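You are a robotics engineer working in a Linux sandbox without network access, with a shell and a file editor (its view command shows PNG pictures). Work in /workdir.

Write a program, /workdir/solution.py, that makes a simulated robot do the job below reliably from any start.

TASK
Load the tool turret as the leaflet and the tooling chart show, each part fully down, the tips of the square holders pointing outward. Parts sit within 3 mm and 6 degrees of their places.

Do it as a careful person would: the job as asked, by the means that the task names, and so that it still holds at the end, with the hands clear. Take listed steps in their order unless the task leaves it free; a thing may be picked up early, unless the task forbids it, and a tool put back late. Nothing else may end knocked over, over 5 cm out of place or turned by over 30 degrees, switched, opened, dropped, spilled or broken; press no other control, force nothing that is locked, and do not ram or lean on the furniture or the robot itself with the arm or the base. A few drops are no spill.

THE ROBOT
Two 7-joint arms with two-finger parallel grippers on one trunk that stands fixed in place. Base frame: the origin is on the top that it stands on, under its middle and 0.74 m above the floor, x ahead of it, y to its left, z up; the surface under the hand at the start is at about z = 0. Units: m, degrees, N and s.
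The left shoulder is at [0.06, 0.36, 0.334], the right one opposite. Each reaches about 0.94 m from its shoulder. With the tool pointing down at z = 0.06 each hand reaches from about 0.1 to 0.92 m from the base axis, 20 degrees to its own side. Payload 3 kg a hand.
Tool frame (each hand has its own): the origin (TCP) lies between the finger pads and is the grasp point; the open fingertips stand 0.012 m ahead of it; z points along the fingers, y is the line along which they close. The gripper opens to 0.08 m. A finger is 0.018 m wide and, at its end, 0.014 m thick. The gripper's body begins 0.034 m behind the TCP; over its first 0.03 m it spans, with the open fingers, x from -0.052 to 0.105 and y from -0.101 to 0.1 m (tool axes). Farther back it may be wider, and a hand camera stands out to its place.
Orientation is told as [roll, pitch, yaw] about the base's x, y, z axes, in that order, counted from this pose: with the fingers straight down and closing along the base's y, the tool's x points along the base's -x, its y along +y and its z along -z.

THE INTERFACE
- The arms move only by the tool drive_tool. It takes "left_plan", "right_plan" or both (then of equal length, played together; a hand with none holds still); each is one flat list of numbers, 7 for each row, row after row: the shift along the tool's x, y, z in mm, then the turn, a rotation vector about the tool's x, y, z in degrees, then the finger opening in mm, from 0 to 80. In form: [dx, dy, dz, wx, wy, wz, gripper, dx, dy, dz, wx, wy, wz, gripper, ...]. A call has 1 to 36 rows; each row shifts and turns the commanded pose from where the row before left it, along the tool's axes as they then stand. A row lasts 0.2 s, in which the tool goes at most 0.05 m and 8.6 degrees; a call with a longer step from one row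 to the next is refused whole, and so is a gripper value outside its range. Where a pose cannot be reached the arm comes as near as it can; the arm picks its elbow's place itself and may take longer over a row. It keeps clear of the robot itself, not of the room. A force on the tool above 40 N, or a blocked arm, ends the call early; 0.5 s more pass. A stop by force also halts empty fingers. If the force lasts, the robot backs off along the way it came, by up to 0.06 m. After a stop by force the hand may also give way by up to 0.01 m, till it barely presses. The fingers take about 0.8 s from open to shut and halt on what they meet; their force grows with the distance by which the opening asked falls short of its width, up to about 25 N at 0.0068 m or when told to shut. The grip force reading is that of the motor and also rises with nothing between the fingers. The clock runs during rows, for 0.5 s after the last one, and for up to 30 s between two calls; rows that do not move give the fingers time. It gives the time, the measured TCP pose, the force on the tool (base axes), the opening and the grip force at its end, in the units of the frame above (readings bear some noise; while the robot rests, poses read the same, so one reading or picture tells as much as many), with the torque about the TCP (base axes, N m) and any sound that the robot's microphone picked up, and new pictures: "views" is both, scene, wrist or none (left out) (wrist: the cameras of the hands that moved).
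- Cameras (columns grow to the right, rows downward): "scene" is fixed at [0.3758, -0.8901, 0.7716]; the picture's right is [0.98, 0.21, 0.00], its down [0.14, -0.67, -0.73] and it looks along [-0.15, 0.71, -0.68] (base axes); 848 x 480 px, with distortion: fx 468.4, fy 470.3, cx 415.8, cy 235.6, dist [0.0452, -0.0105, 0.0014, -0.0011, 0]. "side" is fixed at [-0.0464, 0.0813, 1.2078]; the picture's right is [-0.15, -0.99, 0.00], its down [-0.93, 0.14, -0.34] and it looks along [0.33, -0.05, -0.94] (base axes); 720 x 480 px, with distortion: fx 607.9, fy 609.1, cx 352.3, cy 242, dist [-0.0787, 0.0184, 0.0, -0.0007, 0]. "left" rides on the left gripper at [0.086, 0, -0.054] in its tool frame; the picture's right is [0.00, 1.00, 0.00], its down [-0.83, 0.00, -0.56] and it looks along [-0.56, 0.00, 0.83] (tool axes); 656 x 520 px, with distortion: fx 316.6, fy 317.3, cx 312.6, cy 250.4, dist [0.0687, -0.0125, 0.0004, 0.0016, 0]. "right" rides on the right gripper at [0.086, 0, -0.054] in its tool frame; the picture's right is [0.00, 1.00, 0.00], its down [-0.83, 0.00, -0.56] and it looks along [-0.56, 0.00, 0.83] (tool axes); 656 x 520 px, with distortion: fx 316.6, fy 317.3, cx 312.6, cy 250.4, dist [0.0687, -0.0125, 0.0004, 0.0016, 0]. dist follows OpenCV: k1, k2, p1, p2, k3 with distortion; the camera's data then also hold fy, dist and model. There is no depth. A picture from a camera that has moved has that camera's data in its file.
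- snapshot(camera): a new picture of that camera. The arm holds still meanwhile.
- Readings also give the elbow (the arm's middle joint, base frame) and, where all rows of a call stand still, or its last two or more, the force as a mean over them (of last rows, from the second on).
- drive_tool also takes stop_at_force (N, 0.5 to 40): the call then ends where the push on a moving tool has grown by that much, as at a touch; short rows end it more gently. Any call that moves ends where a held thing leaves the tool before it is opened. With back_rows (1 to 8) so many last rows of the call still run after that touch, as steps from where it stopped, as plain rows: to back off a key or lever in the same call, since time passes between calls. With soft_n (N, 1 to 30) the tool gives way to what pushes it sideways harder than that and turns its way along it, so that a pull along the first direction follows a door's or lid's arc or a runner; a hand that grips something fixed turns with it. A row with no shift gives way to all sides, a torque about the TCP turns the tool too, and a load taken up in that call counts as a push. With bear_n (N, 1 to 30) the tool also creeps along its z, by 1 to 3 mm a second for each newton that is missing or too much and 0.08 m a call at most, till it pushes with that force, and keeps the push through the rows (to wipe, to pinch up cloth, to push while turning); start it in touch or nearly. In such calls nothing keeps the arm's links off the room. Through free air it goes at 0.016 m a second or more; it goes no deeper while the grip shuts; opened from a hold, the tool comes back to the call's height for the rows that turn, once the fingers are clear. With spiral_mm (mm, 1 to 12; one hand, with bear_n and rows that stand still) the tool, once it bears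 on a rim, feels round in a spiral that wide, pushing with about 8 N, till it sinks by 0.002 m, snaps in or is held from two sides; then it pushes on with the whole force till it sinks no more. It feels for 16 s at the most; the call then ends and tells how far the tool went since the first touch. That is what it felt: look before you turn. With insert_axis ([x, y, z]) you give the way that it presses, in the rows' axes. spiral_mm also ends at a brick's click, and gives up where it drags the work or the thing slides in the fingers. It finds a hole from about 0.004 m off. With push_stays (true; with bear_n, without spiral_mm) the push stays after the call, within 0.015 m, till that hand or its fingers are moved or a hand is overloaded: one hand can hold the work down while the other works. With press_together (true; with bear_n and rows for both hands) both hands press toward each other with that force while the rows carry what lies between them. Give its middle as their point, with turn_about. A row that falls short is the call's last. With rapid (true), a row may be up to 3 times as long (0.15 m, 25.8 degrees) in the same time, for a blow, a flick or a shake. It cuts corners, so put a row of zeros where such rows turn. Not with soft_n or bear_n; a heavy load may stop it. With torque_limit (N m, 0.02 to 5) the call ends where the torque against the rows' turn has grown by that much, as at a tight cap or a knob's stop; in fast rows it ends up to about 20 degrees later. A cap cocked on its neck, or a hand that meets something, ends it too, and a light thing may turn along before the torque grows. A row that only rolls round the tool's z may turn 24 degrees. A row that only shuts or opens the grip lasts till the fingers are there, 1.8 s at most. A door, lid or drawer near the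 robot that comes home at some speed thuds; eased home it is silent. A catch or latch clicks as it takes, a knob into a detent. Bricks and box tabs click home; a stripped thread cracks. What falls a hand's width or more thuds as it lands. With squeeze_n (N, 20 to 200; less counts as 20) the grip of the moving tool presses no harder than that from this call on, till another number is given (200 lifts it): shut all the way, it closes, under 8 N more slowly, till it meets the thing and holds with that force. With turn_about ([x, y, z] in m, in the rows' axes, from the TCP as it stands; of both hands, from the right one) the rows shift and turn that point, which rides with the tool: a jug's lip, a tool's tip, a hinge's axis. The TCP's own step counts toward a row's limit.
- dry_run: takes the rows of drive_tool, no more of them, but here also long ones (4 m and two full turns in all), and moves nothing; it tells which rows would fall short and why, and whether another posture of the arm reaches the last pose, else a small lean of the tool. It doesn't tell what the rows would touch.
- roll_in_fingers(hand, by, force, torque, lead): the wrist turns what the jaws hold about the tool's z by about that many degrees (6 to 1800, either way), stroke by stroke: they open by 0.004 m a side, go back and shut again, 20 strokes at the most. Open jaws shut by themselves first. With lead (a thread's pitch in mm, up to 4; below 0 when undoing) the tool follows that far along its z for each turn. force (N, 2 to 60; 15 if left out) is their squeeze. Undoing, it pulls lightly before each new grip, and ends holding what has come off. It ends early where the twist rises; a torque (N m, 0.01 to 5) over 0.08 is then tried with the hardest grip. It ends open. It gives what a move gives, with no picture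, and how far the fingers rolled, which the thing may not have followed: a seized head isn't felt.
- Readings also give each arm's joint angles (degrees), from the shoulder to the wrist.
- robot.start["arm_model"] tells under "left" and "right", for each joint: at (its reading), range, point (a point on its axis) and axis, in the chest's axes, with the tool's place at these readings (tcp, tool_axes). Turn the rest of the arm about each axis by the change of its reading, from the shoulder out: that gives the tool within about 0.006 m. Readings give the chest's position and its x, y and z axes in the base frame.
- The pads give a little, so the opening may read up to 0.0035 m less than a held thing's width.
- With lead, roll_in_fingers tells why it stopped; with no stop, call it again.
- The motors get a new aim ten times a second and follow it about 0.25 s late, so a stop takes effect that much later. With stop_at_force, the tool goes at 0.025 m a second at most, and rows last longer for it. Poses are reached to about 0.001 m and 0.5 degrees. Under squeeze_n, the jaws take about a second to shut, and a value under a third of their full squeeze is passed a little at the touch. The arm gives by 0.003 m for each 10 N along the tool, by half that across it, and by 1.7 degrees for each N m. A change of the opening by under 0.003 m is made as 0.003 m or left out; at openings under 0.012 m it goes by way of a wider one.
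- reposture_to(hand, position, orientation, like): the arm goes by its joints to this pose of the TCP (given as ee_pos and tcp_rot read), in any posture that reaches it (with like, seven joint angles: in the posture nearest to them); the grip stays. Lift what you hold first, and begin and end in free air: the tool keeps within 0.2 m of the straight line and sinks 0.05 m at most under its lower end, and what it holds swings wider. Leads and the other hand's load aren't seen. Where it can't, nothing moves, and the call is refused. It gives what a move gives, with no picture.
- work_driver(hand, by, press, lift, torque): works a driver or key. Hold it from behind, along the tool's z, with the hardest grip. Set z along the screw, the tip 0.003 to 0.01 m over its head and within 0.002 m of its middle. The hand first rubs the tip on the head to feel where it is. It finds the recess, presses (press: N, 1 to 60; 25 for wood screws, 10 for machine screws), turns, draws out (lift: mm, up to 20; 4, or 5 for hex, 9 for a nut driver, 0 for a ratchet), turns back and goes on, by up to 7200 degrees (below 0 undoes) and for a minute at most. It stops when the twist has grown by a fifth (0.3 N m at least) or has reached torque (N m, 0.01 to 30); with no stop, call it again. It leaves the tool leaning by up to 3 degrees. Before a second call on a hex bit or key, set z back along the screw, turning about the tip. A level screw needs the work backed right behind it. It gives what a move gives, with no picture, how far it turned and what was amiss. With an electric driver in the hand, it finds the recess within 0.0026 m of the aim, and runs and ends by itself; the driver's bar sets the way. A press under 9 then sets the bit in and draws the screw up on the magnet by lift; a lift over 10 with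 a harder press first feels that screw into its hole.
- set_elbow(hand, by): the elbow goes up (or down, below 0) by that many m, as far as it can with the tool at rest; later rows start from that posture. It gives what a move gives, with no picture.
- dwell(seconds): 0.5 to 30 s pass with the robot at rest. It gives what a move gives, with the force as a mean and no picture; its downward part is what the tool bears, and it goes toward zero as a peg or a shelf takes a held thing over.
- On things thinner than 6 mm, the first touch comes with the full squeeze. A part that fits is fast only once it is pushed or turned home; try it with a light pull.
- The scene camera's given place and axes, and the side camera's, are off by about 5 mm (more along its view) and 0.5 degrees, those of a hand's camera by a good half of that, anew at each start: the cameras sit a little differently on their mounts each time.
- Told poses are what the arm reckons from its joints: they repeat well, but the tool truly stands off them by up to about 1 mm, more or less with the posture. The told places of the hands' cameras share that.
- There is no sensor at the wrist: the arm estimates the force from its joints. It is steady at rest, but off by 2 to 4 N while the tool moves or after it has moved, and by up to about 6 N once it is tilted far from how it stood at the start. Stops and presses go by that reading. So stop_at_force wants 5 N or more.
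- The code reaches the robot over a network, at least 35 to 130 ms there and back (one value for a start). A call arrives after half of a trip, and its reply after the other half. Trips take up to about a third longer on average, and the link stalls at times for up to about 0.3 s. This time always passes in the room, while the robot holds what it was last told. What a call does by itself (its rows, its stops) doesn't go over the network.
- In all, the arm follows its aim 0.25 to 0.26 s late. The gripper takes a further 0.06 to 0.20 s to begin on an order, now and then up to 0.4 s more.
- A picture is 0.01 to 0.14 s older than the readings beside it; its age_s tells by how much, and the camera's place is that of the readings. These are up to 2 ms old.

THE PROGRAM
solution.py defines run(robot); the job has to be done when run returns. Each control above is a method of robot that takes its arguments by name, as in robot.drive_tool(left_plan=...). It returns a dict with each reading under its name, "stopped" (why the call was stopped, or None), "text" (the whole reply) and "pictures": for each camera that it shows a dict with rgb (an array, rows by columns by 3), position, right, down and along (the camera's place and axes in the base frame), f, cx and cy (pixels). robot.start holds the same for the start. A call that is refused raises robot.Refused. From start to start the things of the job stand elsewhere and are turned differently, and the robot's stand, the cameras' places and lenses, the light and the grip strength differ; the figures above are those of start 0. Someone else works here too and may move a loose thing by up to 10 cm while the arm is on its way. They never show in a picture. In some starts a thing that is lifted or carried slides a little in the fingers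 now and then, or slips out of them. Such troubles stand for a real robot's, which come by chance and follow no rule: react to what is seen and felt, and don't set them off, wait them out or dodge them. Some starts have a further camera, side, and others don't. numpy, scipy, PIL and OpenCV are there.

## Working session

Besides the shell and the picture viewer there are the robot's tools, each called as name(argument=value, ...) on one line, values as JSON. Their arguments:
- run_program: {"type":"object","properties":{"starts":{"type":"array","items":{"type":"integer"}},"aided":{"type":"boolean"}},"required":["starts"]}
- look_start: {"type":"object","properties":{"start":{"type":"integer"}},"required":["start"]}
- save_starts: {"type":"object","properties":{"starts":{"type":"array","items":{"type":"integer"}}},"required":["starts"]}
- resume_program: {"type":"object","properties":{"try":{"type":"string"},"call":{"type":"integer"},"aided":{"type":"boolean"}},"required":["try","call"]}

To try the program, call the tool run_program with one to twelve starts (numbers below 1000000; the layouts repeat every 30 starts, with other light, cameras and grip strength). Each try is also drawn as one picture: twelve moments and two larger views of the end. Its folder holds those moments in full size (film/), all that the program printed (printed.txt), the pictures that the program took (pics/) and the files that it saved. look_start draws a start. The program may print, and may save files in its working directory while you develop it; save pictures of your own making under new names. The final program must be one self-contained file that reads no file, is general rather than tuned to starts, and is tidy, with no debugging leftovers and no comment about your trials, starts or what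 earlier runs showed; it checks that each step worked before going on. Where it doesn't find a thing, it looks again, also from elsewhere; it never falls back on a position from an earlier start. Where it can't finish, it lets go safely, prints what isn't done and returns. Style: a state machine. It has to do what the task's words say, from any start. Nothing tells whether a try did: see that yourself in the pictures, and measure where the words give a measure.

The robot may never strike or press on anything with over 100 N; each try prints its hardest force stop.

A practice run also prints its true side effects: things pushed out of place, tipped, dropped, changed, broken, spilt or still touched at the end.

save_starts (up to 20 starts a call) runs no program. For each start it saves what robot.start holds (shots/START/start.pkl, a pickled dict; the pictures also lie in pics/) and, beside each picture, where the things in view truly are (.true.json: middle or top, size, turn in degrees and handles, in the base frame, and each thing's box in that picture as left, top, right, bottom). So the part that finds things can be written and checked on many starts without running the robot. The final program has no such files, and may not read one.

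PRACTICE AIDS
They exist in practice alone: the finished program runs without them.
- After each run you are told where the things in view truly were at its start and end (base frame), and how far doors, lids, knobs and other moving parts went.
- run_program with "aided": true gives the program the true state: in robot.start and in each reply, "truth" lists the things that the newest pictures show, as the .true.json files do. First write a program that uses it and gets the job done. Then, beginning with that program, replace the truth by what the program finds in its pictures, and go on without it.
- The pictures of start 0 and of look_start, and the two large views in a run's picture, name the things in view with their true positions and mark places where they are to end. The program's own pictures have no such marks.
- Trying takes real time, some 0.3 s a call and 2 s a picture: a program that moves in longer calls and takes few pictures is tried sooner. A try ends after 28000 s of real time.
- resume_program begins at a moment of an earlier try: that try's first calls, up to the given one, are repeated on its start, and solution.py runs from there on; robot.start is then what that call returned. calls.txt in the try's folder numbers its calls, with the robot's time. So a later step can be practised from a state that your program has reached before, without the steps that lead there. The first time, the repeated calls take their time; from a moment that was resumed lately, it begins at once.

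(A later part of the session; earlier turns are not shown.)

```bash
cd /workdir; cat src/p5_scene.py
```

```text
# --------------------------------------------------------------------- what is on the bench

CELL = 0.005
GROUND = np.moveaxis(np.mgrid[-0.15:0.9:CELL, -1.0:1.0:CELL], 0, -1)


class Verdict(namedtuple("Verdict", "gain support match edges")):
    """The area that a thing newly explains; the shares of its area that it does, and that have its colours;
    and the share of its outline that lies on edges."""

    @property
    def certain(self):
        return self.match > 0.7 and self.edges > 0.5

    @property
    def distinct(self):
        return self.match > 0.5 and self.edges > 0.42

    @property
    def convincing(self):
        return self.support > 0.25 and self.match > 0.6 and self.edges > 0.28

    @property
    def plausible(self):
        return self.match > 0.25 and self.edges > 0.26


def share_out(finds, wanted):
    """The things that suit the wanted kinds best, one of each find: {kind: (worth, thing)}."""
    worths = np.reshape([[find.get(kind, [0])[0] for kind in wanted] for find in finds], (len(finds), len(wanted)))
    return [finds[row][wanted[column]][1] for row, column in zip(*linear_sum_assignment(worths, maximize=True))
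            if worths[row, column] > 0]


class Scene:
    """The things that are known, and the search for them in the views."""

    def __init__(self, arms):
        self.arms = arms
        self.things = [Thing(MAST)] + [Thing(FOOT, frame(arm.shoulder * (1, 1, 0))) for arm in arms]
        self.bench = None
        self.hints = []                                   # parts that may be there, each after its worth
        self.in_vain = []                                 # places where the hand went for a part and did not get it
        self.chance = np.random.default_rng(0)

    def all(self, *kinds):
        return [thing for thing in self.things if thing.kind in kinds]

    def without(self, *things):
        return [thing for thing in self.things if thing not in things]

    def scenery(self, *ignored):
        return self.without(*ignored) + ([self.bench] if self.bench else [])

    def forget(self, part):
        """Has the part searched for anew, and believed less readily at the same place."""
        self.things.remove(part)
        self.in_vain.append(part.middle)

    def missing(self):
        return PARTS + FURNITURE - Counter(thing.kind for thing in self.things)

    def balance(self, views):
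        """Takes each camera's white balance from the commonest colour on the bench before the robot."""
        places = at_height(np.mgrid[0.05:0.55:0.01, -0.45:0.45:0.01].reshape(2, -1).T, 0)
        for arm in self.arms:
            samples = []
            for view in (view for view in views if view.arm is arm):
                u, v = np.clip(view.project(places), 0, view.size - 1).astype(int).T
                samples.append(cv2.blur(view.rgb, (5, 5))[v, u][view.open[v, u]])
            samples = np.vstack(samples) + 1.0
            warmth = np.log(samples[:, 0] / samples[:, 2])
            counts, bounds = np.histogram(warmth, 100)
            commonest = bounds[ndimage.gaussian_filter1d(counts * 1.0, 1).argmax():][:2].mean()
            arm.white = np.median(samples[abs(warmth - commonest) < 0.07], 0) / BENCH_TINT
        for view in views:
            view.develop()

    def votes(self, views, colour, heights, blur):
        """For cells at these heights: how much of what is seen there has the colour, with no known cause."""
        seen, agreed = np.zeros((2, len(heights), GROUND.size // 2), np.float32)
        for view in views:
            coarse = np.moveaxis(np.mgrid[0:view.size[0] + 4:4, 0:view.size[1] + 4:4], 0, -1)
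            depth, expected = (values.reshape(coarse.shape[:2]) for values in view.expect(self.scenery(), coarse.reshape(-1, 2)))
            for layer, height in enumerate(heights):
                places = at_height(GROUND.reshape(-1, 2), height)
                pixels = view.project(places)
                shown = np.flatnonzero(view.flags_at(pixels))
                flags, cells = view.flags_at(pixels[shown]), tuple((pixels[shown] / 4 + 0.5).astype(int).T)
                clear = depth[cells] > view.depth(places[shown])
                news = (flags & expected[cells] == 0) | (self.bench is None)
                seen[layer, shown] += clear & (news | (expected[cells] != flag("any")))
                agreed[layer, shown] += clear & news & (flags & flag(colour) > 0)
        seen, agreed = ndimage.gaussian_filter(np.reshape([seen, agreed], (2, -1, *GROUND.shape[:2])), blur / CELL, axes=(2, 3))
        return agreed / (seen + 0.5)

    def find_bench(self, views):
        top = ndimage.binary_opening(self.votes(views, "bench", [0], CELL)[0] > 0.35, iterations=4)
        labels = ndimage.label(top)[0]
        if not labels.any():
            raise Trouble("the bench is not to be seen")
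        (x0, y0), (x1, y1) = np.percentile(GROUND[labels == np.bincount(labels[top]).argmax()], (0, 100), 0)
        self.bench = Thing(Kind("bench", [box(x0 + 0.015, x1 - 0.015, y0 + 0.015, y1 - 0.015, -0.001, 0, "bench")]))
        self.things.append(Thing(Kind("back wall", [box(x1, x1 + 0.1, y0, y1, 0, 0.9)])))

    def level(self, place, *kinds):
        """The height of the bench, or of the turret, a stand or a thing of these kinds on it, under the place."""
        above = frame((*place[:2], 0.2), DOWN)
        return max([0] + [0.2 - float(paint(thing.kind.solids, inverse(thing.pose) @ above, np.float32(Z[:, None]))[0][0])
                          for thing in self.all(TURRET, HOLDER_STAND, TOOL_STAND, *kinds)])

    def socketed(self, pose):
        """Whether a part at that pose has its foot down in the turret, a stand or a part on them."""
        return pose[2, 2] > 0.99 and self.level(pose[:3, 3]) > 0

    def leads(self, kind, views):
        """The likeliest places for the key solid of a thing of that kind."""
        heights = [0.012, 0.028, 0.044, 0.06, 0.078] if kind in PARTS else [min(kind.length, DECK) - 0.002]
        blur = np.clip(kind.key.radius * 0.4, CELL * 0.6, 0.035)
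        for heights, count in [(heights, 12)] + [([0.1], 4)] * (kind in RODS):
            votes = self.votes(views, kind.key.colour.split()[0], heights, blur) * (self.bench.kind.key.sideways(GROUND) < 0)
            best = votes.max(0)
            peaks = (best == ndimage.maximum_filter(best, int(3 * blur / CELL) + 3)) & (best > 0.18)
            places = np.c_[GROUND[peaks], np.array(heights)[votes.argmax(0)[peaks]]]
            yield from places[np.argsort(-best[peaks])[:count]]

    def evidence(self, kind, views, place, spread, ignored=(), fineness=1):
        grain = np.sqrt(kind.size * min(kind.key.radius, kind.size)) / 9 / fineness
        return Evidence(views, place, kind.size + spread, grain, self.scenery(*ignored), 5 if kind.size < 0.045 else 8)

    def match(self, thing, views):
        """The share of the thing's area in the views that has its colours; 1 if none shows it."""
        evidence = self.evidence(thing.kind, views, thing.middle, 0.003, [thing])
        return evidence.weigh(thing.kind.solids, thing.pose[None])[2][0] if evidence.views else 1

    def guesses(self, kind, views, place):
        """Things of that kind near the place, one for each way to rest that the colours speak for."""
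        spread = max(0.012, kind.size * 0.4)
        evidence = self.evidence(kind, views, place, spread + norm(kind.key.middle - kind.middle))
        bearers = PARTS if place[2] > 0.08 else ()
        level = self.level(place, *bearers) if kind in PARTS else 0
        poses = []
        for axes in kind.rests:
            upright = abs(axes[2, 2]) > 0.99
            yaws = np.arange(1 if upright and kind.symmetric else 12) * np.pi / 6
            if kind in BOARDS:
                yaws = np.linspace(-0.5, 0.5, 12)
            ways = ON_THE_LEVEL * (1, 1, 1, 1, 1, 0.035 / kind.size)
            pose = evidence.climb(kind, kind.resting(place[:2], turn(2, yaws) @ axes, level),
                                  ways[:2] if len(yaws) == 1 else ways, spread / 1.5, self.chance)
            poses.append(shifted(pose, (self.level(pose[:3, 3], *bearers) - level) * Z) if upright and kind in PARTS else pose)
        gains, supports, _ = evidence.weigh(kind.solids, np.array(poses))
        things = [Thing(kind, pose) for pose, gain, support in zip(poses, gains, supports)
                  if gain > 0.5 * gains.max() and support > 0.2]
        for thing in things:
            if thing.axis[2] > 0.99:
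                self.choose_spin(thing, views, {TURRET: 8, SQUARE: 4}.get(kind, 1))
        return things

    def choose_spin(self, thing, views, count):
        """Picks the best of so many turns of the thing about its own axis."""
        if count > 1:
            poses = thing.pose @ spun(np.arange(count) * 2 * np.pi / count)
            evidence = self.evidence(thing.kind, views, thing.middle, 0.02, [thing], 3)
            thing.pose = poses[evidence.weigh(thing.kind.solids + thing.kind.faces, poses)[0].argmax()]

    def find_tip(self, holder, views):
        """Turns a square holder by quarters if its tip plainly points another way; tells whether it did."""
        others = self.without(holder) + [Thing(BLOCK, holder.pose)]
        poses = holder.pose @ spun(np.arange(4) * np.pi / 2)
        scores = [sum((Edges(view, Thing(TIP, pose), others, 0.0015).met(pose) - 0.3).sum() for view in views) for pose in poses]
        best = np.argmax(np.add(scores, (5, 0, 0, 0)))
        holder.pose = poses[best]
        return best > 0

    def find_flutes(self, tool, views):
        """Turns a drill or reamer end for end if its flutes plainly show at the foot; tells whether it did."""
        others, top = self.without(tool), tool.kind.length
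        inverted = np.nansum([view.roughness(tool, 0.004, 0.03, others) - view.roughness(tool, top - 0.03, top - 0.004, others)
                              for view in views]) > 0.04
        if inverted:
            tool.pose = tool.pose @ tool.kind.end_for_end
        return inverted

    def judge(self, thing, views, ways=ON_THE_LEVEL):
        """Fits the thing to its edges in the views, and tells how well they bear it out."""
        views = self.evidence(thing.kind, views, thing.middle, 0.01, [thing]).views
        if not views:
            return Verdict(0, 0, 0, 0)
        edges = fit(thing, views, self.things, ways, 0.04 if thing.kind in BOARDS else 0.003 + 0.05 * thing.kind.size)
        orient = {SQUARE: self.find_tip, DRILL: self.find_flutes, REAMER: self.find_flutes}.get(thing.kind)
        if orient and edges > 0.22 and orient(thing, views):
            edges = fit(thing, views, self.things, ways, 0.002)
        evidence = self.evidence(thing.kind, views, thing.middle, 0.003, [thing], 1.5)
        return Verdict(*np.ravel(evidence.weigh(thing.kind.solids + thing.kind.faces, thing.pose[None])), edges)

    def overlaps(self, thing):
        core = apply(thing.pose, thing.kind.key.middle[None])
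        points = apply(thing.pose, thing.kind.surface) if thing.kind in PARTS else core
        return any(other.distance(core)[0] < 0 or (other.distance(points) < -0.004).mean() > 0.15
                   for other in self.without(thing))

    def search_furniture(self, views):
        for kinds in ([TURRET], BOARDS, [HOLDER_STAND], [TOOL_STAND]):
            self.search_at_rest(kinds, views)

    def search_parts(self, views, lenient=False):
        self.search_sockets(views, RODS, TOOL_STAND)
        for kinds in ([ROUND, SQUARE], [STOP], [STOPPER], [SLEEVE], [DRILL], [BORING_BAR, REAMER]):
            holders = [] if {ROUND, STOPPER} & {*kinds} else [ROUND, SLEEVE]
            self.search_sockets(views, kinds, TURRET, HOLDER_STAND, TOOL_STAND, *holders)
            self.search_at_rest(kinds, views, lenient)

    def believes(self, thing, verdict, views, lenient):
        """Whether a find is taken as real. A part has to be plainly shown, unless it was looked for just there."""
        if not verdict.convincing or self.overlaps(thing):
            return False
        failures = sum(norm(thing.middle - place) < 0.01 for place in self.in_vain)
        enough = verdict.edges > 0.34 and failures < 3 if lenient else verdict.distinct and not failures
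        return thing.kind in FURNITURE or (enough and any(view.shows(thing, self.things) for view in views))

    def best_hint(self, visited):
        """The likeliest place of a missing part, away from the places visited; or None."""
        hints = [(worth, thing.middle) for worth, thing in self.hints if self.missing()[thing.kind]
                 and all(norm(thing.middle - place) > 0.06 for place in visited) and not self.overlaps(thing)]
        return max(hints, key=lambda hint: hint[0], default=(0, None))[1]

    def search_at_rest(self, kinds, views, lenient=False):
        """Follows the leads for missing things that look alike, and shares them out among the kinds."""
        wanted = [kind for kind in kinds for _ in range(self.missing()[kind])]
        kinds, known, finds = list(dict.fromkeys(wanted)), list(self.things), []
        for place in itertools.chain(*(self.leads(kind, views) for kind in kinds)):
            if len(finds) > len(wanted) + 1 or min(thing.distance(place[None])[0] for thing in self.things) < 0.003:
                continue
            near = self.evidence(kinds[0], views, place, 0.02).views
            find = {}
            for thing in itertools.chain(*(self.guesses(kind, near, place) for kind in kinds)):
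                verdict = self.judge(thing, near)
                trace("lead", thing, verdict)
                worth = verdict.gain * verdict.edges ** 2 * (1.1 if thing.axis[2] > 0.99 else 1)
                if worth > 0 and self.bench.kind.key.sideways(thing.middle) < 0:
                    self.hints.append((verdict.support * verdict.edges ** 2, thing))
                if worth > find.get(thing.kind, [0])[0] and self.believes(thing, verdict, near, lenient):
                    find[thing.kind] = worth, thing
            if find:
                finds.append(find)
                self.things.append(max(find.values(), key=lambda option: option[0])[1])
        self.things[:] = known
        for thing in share_out(finds, wanted):
            self.things.append(thing)
            self.settle(thing, views)

    def settle(self, thing, views):
        """Fits a thing at rest to its edges; a part is let lean, rise or sink where that fits clearly better."""
        level, rest = self.judge(thing, views), Thing(thing.kind, thing.pose)
        evidence = self.evidence(thing.kind, views, thing.middle, 0.006, [thing], 1.5)
        if thing.kind not in PARTS or len(evidence.views) < 2:
            return level
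        thing.pose = evidence.climb(thing.kind, rest.pose[None], ANY_WAY * (1, 1, 1, 2, 2, 1), 0.002, self.chance)
        leaning = self.judge(thing, views, ANY_WAY)
        trace("settle", thing, level, leaning)
        change = max(angle_between(thing.axis, rest.axis) / rad(5), abs(thing.middle - rest.middle)[2] / 0.003)
        if change > 1 and leaning.edges > level.edges + 0.04 and apply(thing.pose, thing.kind.vertices)[:, 2].min() > -0.004:
            return leaning
        thing.pose = rest.pose
        return level

    def reconsider(self, part, verdict, views):
        """Lets a part that is borne out only poorly rest in another way at its place, if that fits clearly better."""
        self.things.remove(part)
        best, place = verdict.edges + 0.12, apply(part.pose, part.kind.key.middle[None])[0]
        for guess in [Thing(part.kind, part.pose)] + self.guesses(part.kind, views, place):
            other = self.settle(guess, views)
            trace("reconsider", guess, other, verdict)
            if other.edges > best and other.match > verdict.match - 0.05 and not sits(guess, part.pose):
                part.pose, best = guess.pose, other.edges
        self.things.append(part)

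    def is_free(self, host, socket):
        mouth = apply(host.pose, np.array([(socket.x, socket.y, socket.top - 0.003)]))
        return all(thing.distance(mouth)[0] > 0 for thing in self.without(host))

    def carries(self, host):
        """Whether a part sits in one of the host's sockets."""
        return not all(self.is_free(host, socket) for socket in host.kind.sockets)

    def free_seats(self, kind, *hosts):
        """The poses of a part of that kind in the free sockets of things of the hosts' kinds."""
        return [host.seat(socket, kind) for host in self.all(*hosts) if host.kind in FURNITURE or self.socketed(host.pose)
                for socket in host.kind.sockets if fits(kind, socket) and self.is_free(host, socket)]

    def search_sockets(self, views, kinds, *hosts):
        """Looks for missing parts of these kinds in the sockets of the hosts."""
        wanted = [kind for kind in kinds for _ in range(self.missing()[kind])]
        finds = defaultdict(dict)
        for kind in dict.fromkeys(wanted):
            for seat in self.free_seats(kind, *hosts):
                thing = Thing(kind, seat)
                if self.match(thing, views) < 0.45:
                    continue
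                self.choose_spin(thing, views, 1 if kind.symmetric else 24)
                verdict = self.judge(thing, views, 0.3 * ON_THE_LEVEL)
                trace("socket", thing, verdict)
                if verdict.convincing or verdict.distinct:
                    thing.pose = frame(seat[:3, 3], thing.pose[:3, :3])
                    finds[tuple(seat[:2, 3].round(2))][kind] = verdict.match * verdict.edges, thing
        self.things += share_out(list(finds.values()), wanted)

    def calibrate(self, views):
        """Finds how each hand camera sits on its mount, from what the views show of turret and stands."""
        marks = self.all(TURRET, HOLDER_STAND, TOOL_STAND)
        scale = np.r_[[0.004] * 3, [0.008] * 3]
        for reach in (0.006, 0.005, 0.003, 0.002, 0.001):
            pairs = [(view, thing) for view in views for thing in marks
                     if view.depth(thing.middle) > 0.05 and view.flags_at(view.project(thing.middle))]
            edges = [Edges(view, thing, self.things, reach) for view, thing in pairs]
            mounts = [arm.mount for arm in self.arms]

            def posed(parameters):
                for arm, mount, change in zip(self.arms, mounts, parameters[:12].reshape(2, 6)):
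                    arm.mount = mount @ twist(change * scale)
                return {thing: moved(thing.pose, thing.kind.middle, 0.004 * change @ ON_THE_LEVEL)
                        for thing, change in zip(marks, parameters[12:].reshape(-1, 3))}

            def poses(parameters):
                new = posed(parameters)
                return [new[thing] for _, thing in pairs]

            for thing, pose in posed(adjust(edges, poses, 12 + 3 * len(marks))).items():
                thing.pose = pose

    def prop_boards(self, views):
        for board in self.all(*BOARDS):
            self.judge(board, views)
            self.things.append(Thing(prop(board.kind), board.pose))

    def placed(self):
        """The parts that sit in their places, by job."""
        placed = {}
        for turret, job in itertools.product(self.all(TURRET), JOBS):
            seat = loaded(turret, placed)[job].pose
            placed.update((job, part) for part in self.all(job[0]) if sits(part, seat))
        return placed

    def confirm(self, thing, views):
        """The verdict on the thing if it is still there, else None; corrects its pose, or only its spin if it is seated."""
        before, middle, seated = thing.pose, thing.middle, thing in self.placed().values()
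        verdict = self.judge(thing, views)
        trace("confirm", thing, verdict, before)
        sights = middle - np.array([view.pose[:3, 3] for view in views])
        aside = (norm(np.cross(sights, thing.middle - middle)) / norm(sights)).max()
        there = verdict.plausible and not (seated and aside > 0.0035)
        if seated or not there:
            thing.pose = before @ spun(there * rotvec((inverse(before) @ thing.pose)[:3, :3])[2])
        return verdict if there else None

    def gone(self, view):
        """The loose things that are plainly not where the view should show them."""
        return [thing for thing in self.all(*PARTS, HOLDER_STAND, TOOL_STAND)
                if view.depth(thing.middle) < 0.35 and view.shows(thing, self.things)
                and self.match(thing, [view]) < 0.3 and not self.confirm(thing, [view])]

    def review(self, views, lenient=False):
        """Forgets the loose things that the views show to be gone, and searches for all that is missing."""
        for kind in [*PARTS][::-1] + [HOLDER_STAND, TOOL_STAND]:
            for thing in self.all(kind):
                showing = [view for view in views if view.shows(thing, self.things)]
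                if showing and not self.carries(thing):
                    before, verdict = thing.pose, self.confirm(thing, showing)
                    if not verdict:
                        self.things.remove(thing)
                    elif len(showing) == 1:
                        thing.pose = before
                    elif kind in PARTS and not verdict.certain:
                        self.reconsider(thing, verdict, showing)
        self.search_furniture(views)
        self.search_parts(views, lenient)

    def upside_down(self, thing, view):
        """Whether the thing is a stopper whose flange lies toward the end that was taken for its foot."""
        if thing.kind is not STOPPER:
            return False
        pin, flange = Thing(PIN, thing.pose), Thing(FLANGE, thing.pose)
        ways = ANY_WAY[:3] if abs(thing.axis[2]) > 0.99 else ANY_WAY
        for reach in (0.002, 0.0015, 0.001, 0.0007, 0.0007):
            def poses(parameters):
                changes = 0.004 * parameters[1:] @ ways
                return (moved(pin.pose, PIN.middle, changes),
                        moved(flange.pose, PIN.middle, changes) @ frame(0.004 * parameters[0] * Z))
            edges = [Edges(view, piece, self.without(thing) + [pin, flange], reach) for piece in (pin, flange)]
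            pin.pose, flange.pose = poses(adjust(edges, poses, len(ways) + 1))
        offset = (inverse(pin.pose) @ flange.pose)[2, 3]
        trace("flange", thing, offset)
        return -0.0015 < offset < -0.0002

    def register(self, view, load):
        """Corrects the place of a view by the turret in it; tells by how much its told place was off."""
        turret = self.all(TURRET)[0]
        seen = Thing(TURRET, turret.pose)
        edges = fit(seen, [view], self.without(turret) + [load], ANY_WAY[:3], 0.003)
        error = seen.middle - turret.middle
        trace("register", error, edges)
        if edges < 0.2 or norm(error) > 0.004:
            return np.zeros(3)
        view.told, view.tool = shifted(view.told, -error), shifted(view.tool, -error)
        return error

    def measure(self, load, view):
        """Finds how the load lies in the fingers, between which it can slide and swing; tells how surely."""
        kind, (x, y, z) = load.kind, view.tool[:3, :3].T
        held, pads = Thing(kind, view.tool @ load.pose), view.tool @ frame(PAD * Z)
        upward = np.cross(y, held.middle - view.pose[:3, 3])
        verdict = self.judge(held, [view], np.array([np.r_[y, 0 * y], np.r_[upward / norm(upward), 0 * y]]))
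        trace("measure", held, verdict, view.tool @ load.pose)
        if verdict.edges < 0.6:
            ways = np.array([np.r_[x, 0 * x], np.r_[z, 0 * z], np.r_[0 * y, 30 * y]])
            evidence = self.evidence(kind, [view], held.middle, kind.size)
            swings = pads @ frame(axes=turn(1, rad(np.arange(-100, 101, 10)))) @ inverse(pads) @ held.pose
            axis, widest = held.axis, np.pi if verdict.edges < 0.45 else rad(20)
            poses = np.array([evidence.climb(kind, starts, 0.5 * ways, 0.008, self.chance) for starts in np.split(swings, 7)])
            gains = evidence.weigh(kind.solids, poses)[0]
            best, match = verdict.edges * (1 + 0.6 * verdict.edges), verdict.match - 0.05
            for swung in (Thing(kind, pose) for pose in poses[gains > 0.75 * gains.max()]):
                other = self.judge(swung, [view], ways)
                trace("swung", swung, other)
                merit = other.edges - 15 * max(swung.distance(pads[None, :3, 3])[0] - 0.004, 0)
                if merit > best and other.match > match and angle_between(swung.axis, axis) < widest:
                    held, verdict, best = swung, other, merit
            trace("measure", held, verdict, view.tool @ load.pose)
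        if verdict.plausible:
            load.pose = inverse(view.tool) @ held.pose
        return verdict
```

```bash
cd /workdir; cat src/p6_motion.py src/p8_looking.py
```

```text
# ------------------------------------------------------------------------------------ motion

HOME = rad([-12, -33, -2, 146, -1, 67, -13])
PARK = rad([-65, -30, 0, 135, 0, 75, -13])
UNFOLDED = rad([-15, 0, 110])                             # joints 2 to 4 where the wrist has room to turn over
JOINT_WEIGHTS = np.array([1, 1, 0.8, 0.8, 0.4, 0.4, 0.25])
TRAVEL_GAP, LINK_GAP = 0.018, 0.012


class Trouble(Exception):
    """A step did not go as planned."""


class NoWay(Trouble):
    """An arm cannot get to a posture; nothing was touched."""


class Rig:
    """The robot, and the moves that keep it clear of the scene."""

    def __init__(self, robot):
        self.robot = robot
        self.arms = [Arm(name, robot.start) for name in ("left", "right")]
        self.scene = Scene(self.arms)

    def other(self, arm):
        return self.arms[arm is self.arms[0]]

    def command(self, control, **arguments):
        """Runs a control and tells why it was stopped, if it was."""
        reply = getattr(self.robot, control)(**arguments)
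        for arm in self.arms:
            arm.read(reply)
        return reply["stopped"]

    def drive(self, arm, goal, step=0.03, **options):
        """Takes the tool straight to the goal, and tells why it was stopped, if it was."""
        offset = inverse(arm.pose) @ goal
        count = int(max(norm(offset[:3, 3]) / step, norm(rotvec(offset[:3, :3])) / rad(6))) + 1
        way = np.concatenate([arm.pose[None], between(arm.pose, goal, count)])
        steps = inverse(way[:-1]) @ way[1:]
        rows = np.c_[steps[:, :3, 3] * 1000, np.degrees(rotvec(steps[:, :3, :3])), np.full(count, arm.asked * 1000)]
        for first in range(0, count, 36):
            stopped = self.command("drive_tool", **{f"{arm.name}_plan": rows[first:first + 36].ravel().tolist()}, **options)
            if stopped:
                return stopped
        return None

    def feel(self, arm, goal, step, force):
        """A straight move that ends at a touch. The force reading drifts, so a stop has to repeat."""
        for attempt in range(4):
            before = arm.pose
            stopped = self.drive(arm, goal, step, stop_at_force=force)
            if not stopped or norm(arm.pose[:3, 3] - goal[:3, 3]) < 0.004 or "left the tool" in stopped:
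                break
            if attempt and norm(arm.pose[:3, 3] - before[:3, 3]) < 0.002:
                break
        return stopped

    def glide(self, arm, goal, step=0.03, force=None):
        """A straight move that has to arrive."""
        stopped = self.feel(arm, goal, step, force) if force else self.drive(arm, goal, step)
        if norm(arm.pose[:3, 3] - goal[:3, 3]) > 0.003:
            if stopped:
                raise Trouble(f"the {arm.name} hand was stopped on its way")
            arm.barred.append(arm.joints)
            raise NoWay(f"the {arm.name} hand does not reach")

    def rise(self, arm, height):
        """Lifts the tool by that much, or as far as the arm follows freely."""
        poses = between(arm.pose, shifted(arm.pose, height * Z), 8)
        way = arm.follow(arm.joints, poses)
        room = self.link_room(arm, way, self.scene.things, self.other(arm).joints)
        free = np.cumprod((arm.slack(way).min(1) > rad(1)) & (room > min(room[0], 0) - 0.004)).sum()
        if free and height > 0.002:
            self.drive(arm, poses[free - 1], 0.015)

    def set_fingers(self, arm, opening):
        arm.asked = min(opening, WIDEST)
        self.command("drive_tool", **{f"{arm.name}_plan": [0.0] * 6 + [arm.asked * 1000]})

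    def link_room(self, arm, joints, things, other_joints):
        """By how much the links in each posture are farther from everything than they must be."""
        balls, others = arm.balls(joints), self.other(arm).balls(other_joints)
        apart = (norm(balls[:, 6:, None] - others) - BALL_RADII[6:, None] - BALL_RADII).min((1, 2))
        clear = clearance(things, balls[:, MOVING_LINKS], BALL_RADII[MOVING_LINKS], 0.08)
        return np.min([clear - LINK_GAP, apart - 0.02, arm.own_gap(balls) + 0.002], 0)

    def room(self, arm, joints):
        """The same for the whole arm, with its fingers and its load, when it travels."""
        things = self.scene.things
        points = [BODY_POINTS, finger_points(round(arm.opening, 3))]
        if arm.load:
            points.append(apply(arm.load.pose, arm.load.kind.surface))
        clear = clearance(things, apply(arm.tool(joints), np.vstack(points)[::2]), enough=TRAVEL_GAP + 0.01)
        return np.minimum(clear - TRAVEL_GAP, self.link_room(arm, joints, things, self.other(arm).joints))

    def route(self, arm, goal, shunned):
        """Postures that lead to the goal on free straight joint moves: a lazily checked road map."""
        nodes = np.array([arm.joints, goal])
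        least = np.minimum(self.room(arm, nodes) - 0.006, 0)
        verdicts = {}

        def free(i, j):
            if (i, j) not in verdicts:
                share = np.linspace(0, 1, int(norm((nodes[i] - nodes[j]) * JOINT_WEIGHTS) / 0.035) + 3)
                limit = sum(least[k] * np.clip(1 - abs(share - at) * len(share) / 6, 0, 1)
                            for k, at in ((i, 0), (j, 1)) if k < 2)
                way = nodes[i] + share[:, None] * (nodes[j] - nodes[i])
                verdicts[i, j] = (not any(norm(way - joints).min() < 0.1 for joints in shunned)
                                  and all((self.room(arm, way[k::3]) >= (limit + 0 * share)[k::3]).all() for k in range(3)))
            return verdicts[i, j]

        raised = [arm.follow(joints, between(pose, shifted(pose, 0.18 * Z), 6))[[0, 1, 3, 5]]
                  for joints, pose in zip(nodes, arm.tool(nodes))]
        unfolded = [np.r_[share * joints[0], UNFOLDED, joints[4:]] for share in (0, 0.6, 1) for joints in nodes]
        fresh = np.vstack(raised + unfolded + [HOME, PARK])
        for spread in (0.2, 0.3, 0.4, 0.5, 0.6, 0.7):
            fresh = fresh[(arm.slack(fresh).min(1) > rad(3)) & (abs(fresh[:, 1]) > rad(3)) & (self.room(arm, fresh) > 0)]
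            nodes = np.vstack([nodes, fresh])
            costs = norm((nodes[:, None] - nodes) * JOINT_WEIGHTS) + 0.3
            for _ in range(60):
                for (i, j), verdict in verdicts.items():
                    costs[i, j] = costs[j, i] = costs[i, j] * verdict
                before = dijkstra(costs, indices=1, return_predecessors=True)[1]
                path = [0]
                while before[path[-1]] >= 0:
                    path.append(before[path[-1]])
                if path[-1] != 1:
                    break
                if all(free(*sorted(pair)) for pair in zip(path, path[1:])):
                    return nodes[path[1:]]
            mix = self.scene.chance.dirichlet([0.3] * 5, 24) @ np.array([nodes[0], goal, HOME, *unfolded[:2]])
            fresh = mix + self.scene.chance.normal(0, spread, mix.shape)
        arm.barred.append(goal)
        raise NoWay(f"no free way for the {arm.name} arm")

    def legs(self, arm, start, end):
        """Splits a joint move into legs on which the tool goes nearly straight.

        The robot tilts a load the shortest way, whatever the joints would do; so that way has to be theirs, too.
        """
        tools = arm.tool(np.linspace(start, end, 9))
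        straight = np.linspace(tools[0], tools[-1], 9)
        bulge = norm((tools - straight)[:, :3, 3]).max()
        sag = straight[:, 2, 3].min() - tools[:, 2, 3].min()
        sway = angle_between(tools[4, 2, :3], straight[4, 2, :3]) if arm.load else 0
        if bulge < 0.09 and sag < 0.025 and sway < rad(2.5) and abs(end - start).max() < rad(110):
            return [end]
        return self.legs(arm, start, (start + end) / 2) + self.legs(arm, (start + end) / 2, end)

    def travel(self, arm, goal):
        """Takes the arm to a posture through free air."""
        shunned = []
        for _ in range(7):
            path = [arm.joints, *self.route(arm, goal, shunned)]
            for joints in [leg for pair in zip(path, path[1:]) for leg in self.legs(arm, *pair)]:
                if not self.hop(arm, joints):
                    shunned.append((arm.joints + joints) / 2)
                    break
                if abs(arm.joints - joints).max() > rad(12):
                    break
            errors = norm(arm.balls(arm.joints) - arm.balls(goal))
            if errors[MOVING_LINKS].max() < 0.06 and errors[-len(HAND_BALLS):].max() < 0.01:
                return
        arm.barred.append(goal)
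        raise NoWay(f"the {arm.name} arm does not get to its posture")

    def hop(self, arm, joints):
        """One leg of a travel, by the joints or else straight; tells whether the robot took it."""
        pose = arm.tool(joints)
        angles = Rotation.from_matrix(pose[:3, :3] @ DOWN).as_euler("xyz", True)
        try:
            stopped = self.command("reposture_to", hand=arm.name, position=pose[:3, 3].tolist(),
                                   orientation=angles.tolist(), like=np.degrees(joints).tolist())
        except self.robot.Refused:
            way = arm.follow(arm.joints, between(arm.pose, pose, 24))
            if arm.slack(way).min() < rad(1) or self.room(arm, way).min() < -0.006:
                return False
            stopped = self.drive(arm, pose)
        if stopped:
            raise Trouble(f"the {arm.name} arm was stopped ({stopped})")
        return True

    def park(self, arm):
        if abs(arm.joints - PARK).max() > rad(20):
            self.travel(arm, PARK)


# ----------------------------------------------------------------------------------- looking

# The survey's camera places (x, y toward the arm's own side, z), with yaw and dip in degrees.
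SURVEY = np.array([(0.2, -0.03, 0.42, -20, 80), (0.22, 0.2, 0.42, -40, 88), (0.33, 0.08, 0.46, 0, 90),
                   (0.44, 0.15, 0.5, 90, 88), (0.44, 0.58, 0.5, 90, 88), (0.34, 0.4, 0.46, 0, 90),
                   (0.18, 0.6, 0.44, 35, 88), (0.3, 0.72, 0.44, 0, 88)])
UNSEEN = Thing(Kind("all that may stand on the bench",
                    [box(0.17, 0.8, -1, 1, 0, 0.27), box(-0.1, 0.2, -1, 1, 0, 0.13), box(0.76, 0.9, -1, 1, 0, 0.9)]))


class Eyes:
    """Takes the hand cameras to where they see what is asked."""

    def __init__(self, planner):
        self.planner, self.rig, self.scene = planner, planner.rig, planner.scene

    def snap(self, arm, reach=np.inf):
        view = View(arm, self.rig.other(arm), self.rig.robot.snapshot(camera=arm.name)["pictures"][arm.name], reach)
        if arm.white is not None:
            view.develop()
        trace("snap", view, self.scene, reach)
        return view

    def tour(self, arm, shots):
        """A view for each shot that the arm can get to; a shot is a list of tool poses, the best first."""
        self.rig.park(self.rig.other(arm))
        views = []
        for tools in shots:
            stance = self.planner.viewpoint(arm, tools)
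            with contextlib.suppress(NoWay):
                if stance:
                    self.rig.travel(arm, stance.hover)
                    views.append(self.snap(arm))
        return views

    def everywhere(self, scatter=0.0):
        """Views of the whole bench, from the survey's places or scattered about them."""
        views = []
        for arm in self.rig.arms:
            places = SURVEY + scatter * self.scene.chance.normal(0, (0.05, 0.05, 0.03, 30, 8), SURVEY.shape)
            views += self.tour(arm, [looking(np.array([x, y * arm.side, z]), 0, rad(yaw * arm.side), rad(dip))
                                     for x, y, z, yaw, dip in places])
        return views

    def around(self, place, distance, arm=None):
        """Views of a place from three sides, by the given arm or the nearer one."""
        arm = arm or min(self.rig.arms, key=lambda arm: norm(arm.shoulder - place))
        heading = np.arctan2(*(place - arm.shoulder)[1::-1]) + self.scene.chance.normal(0, 0.15)
        return self.tour(arm, [[looking(place, distance * far, heading + rad(side + swing), rad(dip))
                                for far in (1, 1.3) for dip in (58, 72) for swing in (0, 20, -20)]
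                               for side in (-80, 0, 80)])
```

```bash
cd /workdir; cat src/p7_planning.py
```

```text
# ---------------------------------------------------------------------------------- planning

Grip = namedtuple("Grip", "cost pose width")              # pose: the tool in the part's frame
Stance = namedtuple("Stance", "cost tool hover")          # hover: the joints with the tool risen
Plan = namedtuple("Plan", "cost arm part width pick goal job", defaults=[None])      # a nudge: width 0, goal a shift
EASY, HARD, NUDGE = 5.5, 11, 15                           # costs: taken at once; worth avoiding; that of a nudge
RISE, STRIDE = 0.075, 0.025
PLAY = 0.003                                              # the least gap between an open finger and its part
SPINS = spun(np.arange(24) * np.pi / 12)


@functools.cache
def grips(kind):
    """The ways to hold a part of that kind: both pads meet it well, and nothing else of the hand does."""
    shape, found = Thing(kind), []
    for hold in kind.holds:
        offsets = sorted({sign * offset for offset in hold.offsets for sign in (1, -1)})
        pads = np.array([[(x, y, z) for x in (-0.006, 0, 0.006) for z in (-0.003, 0.003, 0.009)]
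                         for y in (-hold.width / 2, hold.width / 2)])
        for height, offset, way, tilt in itertools.product(hold.heights, offsets, hold.ways, rad(np.arange(-180, 180, 15))):
            past_axis = 0.009 * (abs(np.sin(tilt)) + abs(np.cos(tilt))) - abs(offset)
            if kind.symmetric and way is ENDWISE:
                if offset < 0 or abs(tilt - np.pi / 2) > 0.01:
                    continue
            elif offset * np.sin(tilt) < -1e-6 or (kind.symmetric and past_axis < 0.0035):
                continue
            for flip in range(1 if kind.symmetric else 2):
                pose = frame(height * Z, way) @ frame(offset * X, turn(1, tilt) @ DOWN @ turn(2, flip * np.pi)) @ frame(-PAD * Z)
                if (shape.distance(apply(pose, pads)).min(1).max() < 0.0021
                        and shape.distance(apply(pose, BODY_POINTS)).min() > 0.004
                        and shape.distance(apply(pose, finger_points(hold.width + 0.002))).min() > 0.0009):
                    sight = (pose @ CAMERA)[:3, 3] - pose[:3, 3]
                    hidden = kind.length * (abs(sight[2]) > 0.85 * norm(sight))
                    cost = 0.25 * hold.heights.index(height) + 80 * abs(offset) + 2 * (way is ENDWISE) + 15 * hidden
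                    found.append(Grip(cost, pose, hold.width))
    return found


def cheapest(options):
    return min(filter(None, options), key=lambda option: option.cost, default=None)


def lean_cost(tools):
    return 1.5 * np.arccos(np.clip(-tools[..., 2, 2], -1, 1)) ** 2


def holding(kind, poses, grip):
    """The tool poses with which the grip holds a part at any of these poses."""
    return (np.reshape(poses, (-1, 1, 4, 4)) @ (SPINS if kind.symmetric else SPINS[:1]) @ grip).reshape(-1, 4, 4)


def ranked(kind, *ends):
    """The grips worth trying for a part that has to be held at these poses, each after its least cost."""
    bounds = [(grip.cost + sum(lean_cost(holding(kind, poses, grip.pose)).min() for poses in ends), grip)
              for grip in grips(kind)]
    return sorted((pair for pair in bounds if pair[0] < 7), key=lambda pair: pair[0])


def hand_costs(tools, width, things, leeway=0.0):
    """The cost of coming down to each tool pose with the fingers just open; inf where there is no room."""
    costs, tight = np.where(tools[:, 2, 2] < 0.05, lean_cost(tools), np.inf), np.zeros(len(tools), bool)
    for height, weight in ((0, 1), (0.02, 0), (RISE, 0.3)):
        for points, wanted, scale in ((finger_points(width + 2 * PLAY), 0.0012, 0.002), (BODY_POINTS, 0.006, 0.006)):
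            free = np.isfinite(costs)
            gaps = clearance(things, apply(shifted(tools[free], height * Z), points), enough=wanted + 4 * scale) + leeway
            costs[free] += np.where(gaps > wanted / 4, 2 * weight * np.exp(np.minimum((wanted - gaps) / scale, 1)), np.inf)
            tight[free] |= gaps < wanted
    return costs + 7 * tight


def opening_for(tool, width, things):
    """The opening that shares the room fairly between the part and its neighbours."""
    for play in (0.008, 0.006, 0.0045):
        points = apply(shifted(tool, 0.004 * Z), finger_points(width + 2 * play))
        if clearance(things, points[None] + (0, 0, 0))[0] > 0.7 * play:
            return width + 2 * play
    return width + 2 * PLAY


def ways_to_let_go(kind):
    """The ways to rest, from upright on, and a slant from which a part that stood on its head tips onto its side."""
    return sorted(kind.rests + [turn(1, rad(30)) @ kind.rests[1]], key=lambda axes: -axes[2, 2])


def pushers(part, way):
    """Tool poses with the fingers together, low behind a part that is to be pushed that way; and their costs."""
    pitches, yaws = np.reshape(np.meshgrid(rad([0, 20, -20, 42, -42]), np.arange(12) * np.pi / 6), (2, -1))
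    tools = frame(axes=tool_axes(pitches, yaws + np.arctan2(way[1], way[0])))
    tools = shifted(tools, -0.006 * tools[:, :3, 2])
    heights = apply(part.pose, part.kind.vertices)[:, 2]
    tips = heights.min() + np.clip(np.ptp(heights) / 2 - 0.005, 0.003, 0.012)
    tools[:, 2, 3] += tips - apply(tools, finger_points(2 * PLAY))[..., 2].min(1)
    starts, costs = [], []
    for aside in np.array([0, 0.25, -0.25, 0.6, -0.6]) * part.kind.size:
        line = part.middle + aside * np.cross(Z, way) - np.arange(0.09, 0, -0.002)[:, None] * way
        gaps = part.distance(line)
        for gap in (0.014, 0.021) if gaps.min() < 0.006 else ():
            starts.append(line[np.argmax(gaps < gap)] * (1, 1, 0))
            costs.append(0.5 * np.sin(2 * yaws) ** 2 + 4 * abs(aside) / part.kind.size)
    return shifted(tools, np.array(starts)[:, None]).reshape(-1, 4, 4), np.ravel(costs)


class Planner:
    """Chooses arms, grips and postures for looking and for carrying."""

    def __init__(self, rig):
        self.rig, self.scene = rig, rig.scene
        self.assessed = set()                             # parts known to stay within easy reach
        self.known_picks = defaultdict(dict)              # by part and grip, while the scene stays as it is
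        self.failed = []                                  # tool poses at which a grip went wrong
        self.shifts = Counter()                           # how often each part was set aside

    def stance(self, arm, tools, costs, near, things, rise=RISE):
        """The cheapest free posture for one of the tool poses from which the tool can rise; or None."""
        free = np.flatnonzero(np.isfinite(costs))
        postures = [arm.postures(tool, 110 if len(free) < 8 else 50) for tool in tools[free]]
        which = np.repeat(free, [len(joints) for joints in postures])
        joints = np.vstack(postures + [np.zeros((0, 7))])

        def strain(joints):
            return (np.exp(-abs(arm.slack(joints)) / 0.12).sum(-1) + 0.12 * norm((joints - HOME) * JOINT_WEIGHTS)
                    + 0.07 * joints[..., 2] ** 2 + 0.05 * joints[..., 4] ** 2 + 0.1 * norm((joints - near) * JOINT_WEIGHTS))

        order = np.argsort(costs[which] + 2 * strain(joints))
        for first in range(0, min(len(order), 600), 100):
            batch = order[first:first + 100]
            room = self.rig.link_room(arm, joints[batch], things, PARK)
            batch, room = batch[room > 0], room[room > 0]
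            if not len(batch):
                continue
            way = arm.follow(joints[batch], [shifted(tools[which[batch]], z * Z) for z in np.linspace(0, rise, 4)])
            room = np.minimum(room, self.rig.link_room(arm, way[:, -1], things, PARK))
            swing = norm(np.diff(way, axis=1)).max(1)
            good = (room > 0) & (arm.slack(way).min((1, 2)) > rad(3)) & (swing < 0.22)
            for barred in arm.barred:
                good &= norm(way[:, -1] - barred) > 0.8
            totals = (costs[which[batch]] + strain(way[:, 0]) + strain(way[:, -1]) + np.exp(-abs(room) / 0.012)
                      + 10 * np.maximum(swing - 0.1, 0))
            if good.any():
                best = np.where(good, totals, np.inf).argmin()
                return Stance(totals[best], tools[which[batch[best]]], way[best, -1])
        return None

    def viewpoint(self, arm, tools):
        """A stance for the first of the tool poses, or one that costs clearly less; or None."""
        tools = np.reshape(tools, (-1, 4, 4))
        free = clearance(self.scene.things, apply(tools, HAND_BALLS), HAND_RADII) > 0.015
        return self.stance(arm, tools, np.where(free, 0.02 * np.arange(len(tools)), np.inf), arm.joints, self.scene.things, 0)

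    def picks(self, part, grip, things):
        """The stances, by arm, in which the part can be taken with the grip."""
        tools = holding(part.kind, part.pose, grip.pose)
        costs = hand_costs(tools, grip.width, things)
        for tool in self.failed:
            costs += 4 * (norm(apply(tools, HAND_BALLS) - apply(tool, HAND_BALLS)).max(1) < 0.02)
        stances = {arm: self.stance(arm, tools, costs, arm.joints, things) for arm in self.rig.arms}
        return {arm: stance for arm, stance in stances.items() if stance}

    def effort(self, part, things):
        """The cost of picking the part up among these things, unless it is plainly easy."""
        least = np.inf
        for bound, grip in ranked(part.kind, part.pose):
            if bound > least - 0.8 or least < 2:
                break
            least = min([least] + [grip.cost + stance.cost for stance in self.picks(part, grip, things).values()])
        return least

    def handy(self, part, things):
        """Whether a part that lies among these things is easy to stand up."""
        return any(stance.cost < 4.5 for _, grip in ranked(part.kind, part.pose, np.eye(4))[:4]
                   for stance in self.picks(part, grip, things).values())

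    def carry(self, part, goals):
        """The cheapest plan to take the part to the first of the goals that is easy to get to; or None.

        Each goal is one or more poses that are equally good.
        """
        things, picks, best = self.scene.without(part), self.known_picks[part], None
        for goal in goals:
            for bound, grip in ranked(part.kind, part.pose, goal):
                if best and bound > best.cost - 1.2:
                    break
                if id(grip) not in picks:
                    picks[id(grip)] = self.picks(part, grip, things)
                starts = {arm: start for arm, start in picks[id(grip)].items()
                          if not best or grip.cost + start.cost < best.cost - 1}
                if not starts:
                    continue
                tools = holding(part.kind, goal, grip.pose)
                costs = hand_costs(tools, grip.width, things)
                for arm, start in starts.items():
                    end = self.stance(arm, tools, costs, start.hover, things)
                    if end and (not best or grip.cost + start.cost + end.cost < best.cost):
                        best = Plan(grip.cost + start.cost + end.cost, arm, part, grip.width, start, goal)
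            if best and best.cost - best.pick.cost < EASY:
                break
        return best

    def set_down(self, arm, goal):
        """The stance in which the arm's load is at the goal; or None."""
        tools = holding(arm.load.kind, goal, inverse(arm.load.pose))
        costs = hand_costs(tools, round(arm.opening, 3), self.scene.things, 0.0015)
        return self.stance(arm, tools, costs, arm.joints, self.scene.things)

    def openness(self, part, places):
        """The room for the part at these places, and their merit, which also counts the arms' reach."""
        room = np.min([thing.distance(places) for thing in self.scene.without(part)]
                      + [-self.scene.bench.kind.key.sideways(places) - 0.05], 0)
        reach = np.min([abs(norm(places[:, :2] - arm.shoulder[:2]) - 0.42) for arm in self.rig.arms], 0)
        chance = self.scene.chance.normal(0, 0.004, len(places))
        return room, np.minimum(room, 0.14) - 0.3 * np.maximum(reach - 0.08, 0) + chance

    def rests(self, part, ways):
        """Goals where a part can be set aside in the open, for each of the ways in which it may be turned."""
        kind, things = part.kind, self.scene.without(part)
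        places = at_height(np.mgrid[0.16:0.56:0.02, -0.8:0.8:0.02].reshape(2, -1).T, 0.02)
        room, merit = self.openness(part, places)
        away = norm(places[:, :2] - part.middle[:2])
        merit = np.where((room < kind.size + 0.01) | (away < 0.05), -np.inf, merit - 0.04 * away)
        spots = []
        while len(spots) < 5 and np.isfinite(merit.max()):
            spots.append(places[merit.argmax(), :2])
            merit[norm(places[:, :2] - spots[-1]) < 0.12] = -np.inf
        for axes in ways:
            standing = abs(axes[2, 2]) > 0.99
            yaws = np.arange(1 if standing and kind.symmetric else 8) * np.pi / 4
            goals = [kind.resting(spot, turn(2, yaws) @ axes) for spot in spots]
            if not standing:
                yield from filter(len, (poses[[self.handy(Thing(kind, pose), things) for pose in poses]] for poses in goals))
            if not standing or kind.length < 10 * kind.shank.radius:
                yield from goals
            if axes[2, 2] > 0.99:
                yield from (seat @ spun(yaws) for seat in self.scene.free_seats(kind, HOLDER_STAND, TOOL_STAND))

    def in_the_way(self, seat, loose):
        """The loose parts that keep a part from coming down onto its seat."""
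        points = np.vstack([apply(shifted(seat.pose, z * Z), seat.kind.surface) for z in (0, 0.03, 0.06)])
        return [part for part in loose if part.distance(points).min() < 0.002]

    def rescue(self, part, seats, fixed):
        """A plan to set the part aside, if what goes into the turret before it would hem it in; or None."""
        last = max(index for index, (kind, _) in enumerate(JOBS) if kind is part.kind)
        future = list(seats.values())[:max(last, len(STEPS[0]))]
        near = min(norm(other.middle - part.middle) for other in future) < 0.2
        later = self.effort(part, fixed + future) if near else 0
        if later < 4 or self.effort(part, fixed) >= later - 1.5:
            self.assessed.add(part)
        elif self.effort(part, self.scene.without(part)) < later - 1:
            return self.aside(part)
        return None

    def aside(self, part):
        """A plan to set the part aside, as upright as it fairly can be; or None."""
        plans, ways = [], [axes for axes in ways_to_let_go(part.kind) if axes[2, 2] > part.axis[2] - 0.1]
        if self.shifts[part] < 4 and not self.scene.carries(part):
            for _, goals in itertools.groupby(self.rests(part, ways), lambda goal: round(goal[0, 2, 2], 1)):
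                plans += filter(None, [self.carry(part, goals)])
                if plans and plans[-1].cost < HARD + self.shifts[part]:
                    return plans[-1]
        return cheapest(plans)

    def outlook(self, part, way):
        """What it would cost to get at the part after a push, and whether there is room for it."""
        things, pose = self.scene.without(part), shifted(part.pose, way)
        room, merit = self.openness(part, part.middle[None] + way)
        if room[0] < 0.005 or clearance(things, apply(pose, part.kind.surface)[None])[0] < -0.008:
            return np.inf
        handy = defaultdict(list)
        for grip in (grip for grip in grips(part.kind) if grip.cost < 0.9):
            handy[grip.width] += [tool for tool in holding(part.kind, pose, grip.pose) if tool[2, 2] < -0.95]
        ease = min([12] + [hand_costs(np.array(tools), width, things).min() for width, tools in handy.items() if tools])
        returns = sum(norm(part.middle + way - place) < 0.02 for place in self.scene.in_vain)
        return ease - 60 * merit[0] + 12 * norm(way) + 3 * returns

    def nudge(self, part):
        """A plan to push a part that is hard to grip toward the open; or None."""
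        things, options = self.scene.without(part), []
        for way in at_height(circle(1, 16, self.scene.chance.random()), 0):
            outlooks = itertools.takewhile(np.isfinite, (self.outlook(part, steps * STRIDE * way) for steps in range(1, 7)))
            options += [(outlook, tuple(way), steps) for steps, outlook in enumerate(outlooks, 1)]

        @functools.cache
        def hands(way, steps):
            tools, costs = hands(way, steps - 1) if steps else pushers(part, np.array(way))
            costs = np.maximum(costs, hand_costs(shifted(tools, steps * STRIDE * np.array(way)), 0, things + [part] * (not steps))
                               + (0 if steps else costs))
            return tools[np.isfinite(costs)], costs[np.isfinite(costs)]

        for _, way, steps in sorted(options):
            plans, push = [], steps * STRIDE * np.array(way)
            for arm in self.rig.arms:
                if start := self.stance(arm, *hands(way, steps), arm.joints, things):
                    path = arm.follow(start.hover, [start.tool, *between(start.tool, shifted(start.tool, push), 6)])
                    if arm.slack(path).min() > rad(2) and self.rig.link_room(arm, path, things, PARK).min() > 0:
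                        plans.append(Plan(NUDGE + 0.1 * start.cost, arm, part, 0, start, push))
            if plans:
                return cheapest(plans)
        return None

    def next_carry(self, jobs, placed):
        """A plan that does one of the jobs, or else makes way for one; or None."""
        self.known_picks.clear()
        seats = loaded(self.scene.all(TURRET)[0], placed)
        loose = [part for part in self.scene.all(*PARTS) if part not in placed.values()]
        loose.sort(key=lambda part: -round(part.axis[2], 1))
        for part in loose:
            if part not in self.assessed and (plan := self.rescue(part, seats, self.scene.without(*loose))):
                return plan
        plans, obstacles = [], []
        wanted = [part for part in loose if any(part.kind is kind for kind, _ in jobs)]
        for job, part in itertools.product(jobs, wanted):
            if part.kind is job[0]:
                blocking = self.in_the_way(seats[job], [other for other in loose if other is not part])
                obstacles += blocking
                if not blocking and not self.scene.carries(part) and (plan := self.carry(part, [seats[job].pose])):
                    plans.append(plan._replace(job=job))
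                    if plan.cost < EASY:
                        return plans[-1]
        near = [other for part in wanted + [seats[job] for job in jobs] for other in loose
                if norm(other.middle - part.middle) < 0.12]
        for part in dict.fromkeys(obstacles + wanted + near):
            if any(plan.cost < HARD for plan in plans):
                break
            if not (plans and self.shifts[part] and part.axis[2] > 0.99):
                plans += filter(None, [self.aside(part)])
        for part in obstacles + wanted:
            if not any(plan.cost < NUDGE + 2 for plan in plans) and not self.scene.carries(part):
                plans += filter(None, [self.nudge(part)])
        return cheapest(plans)
```

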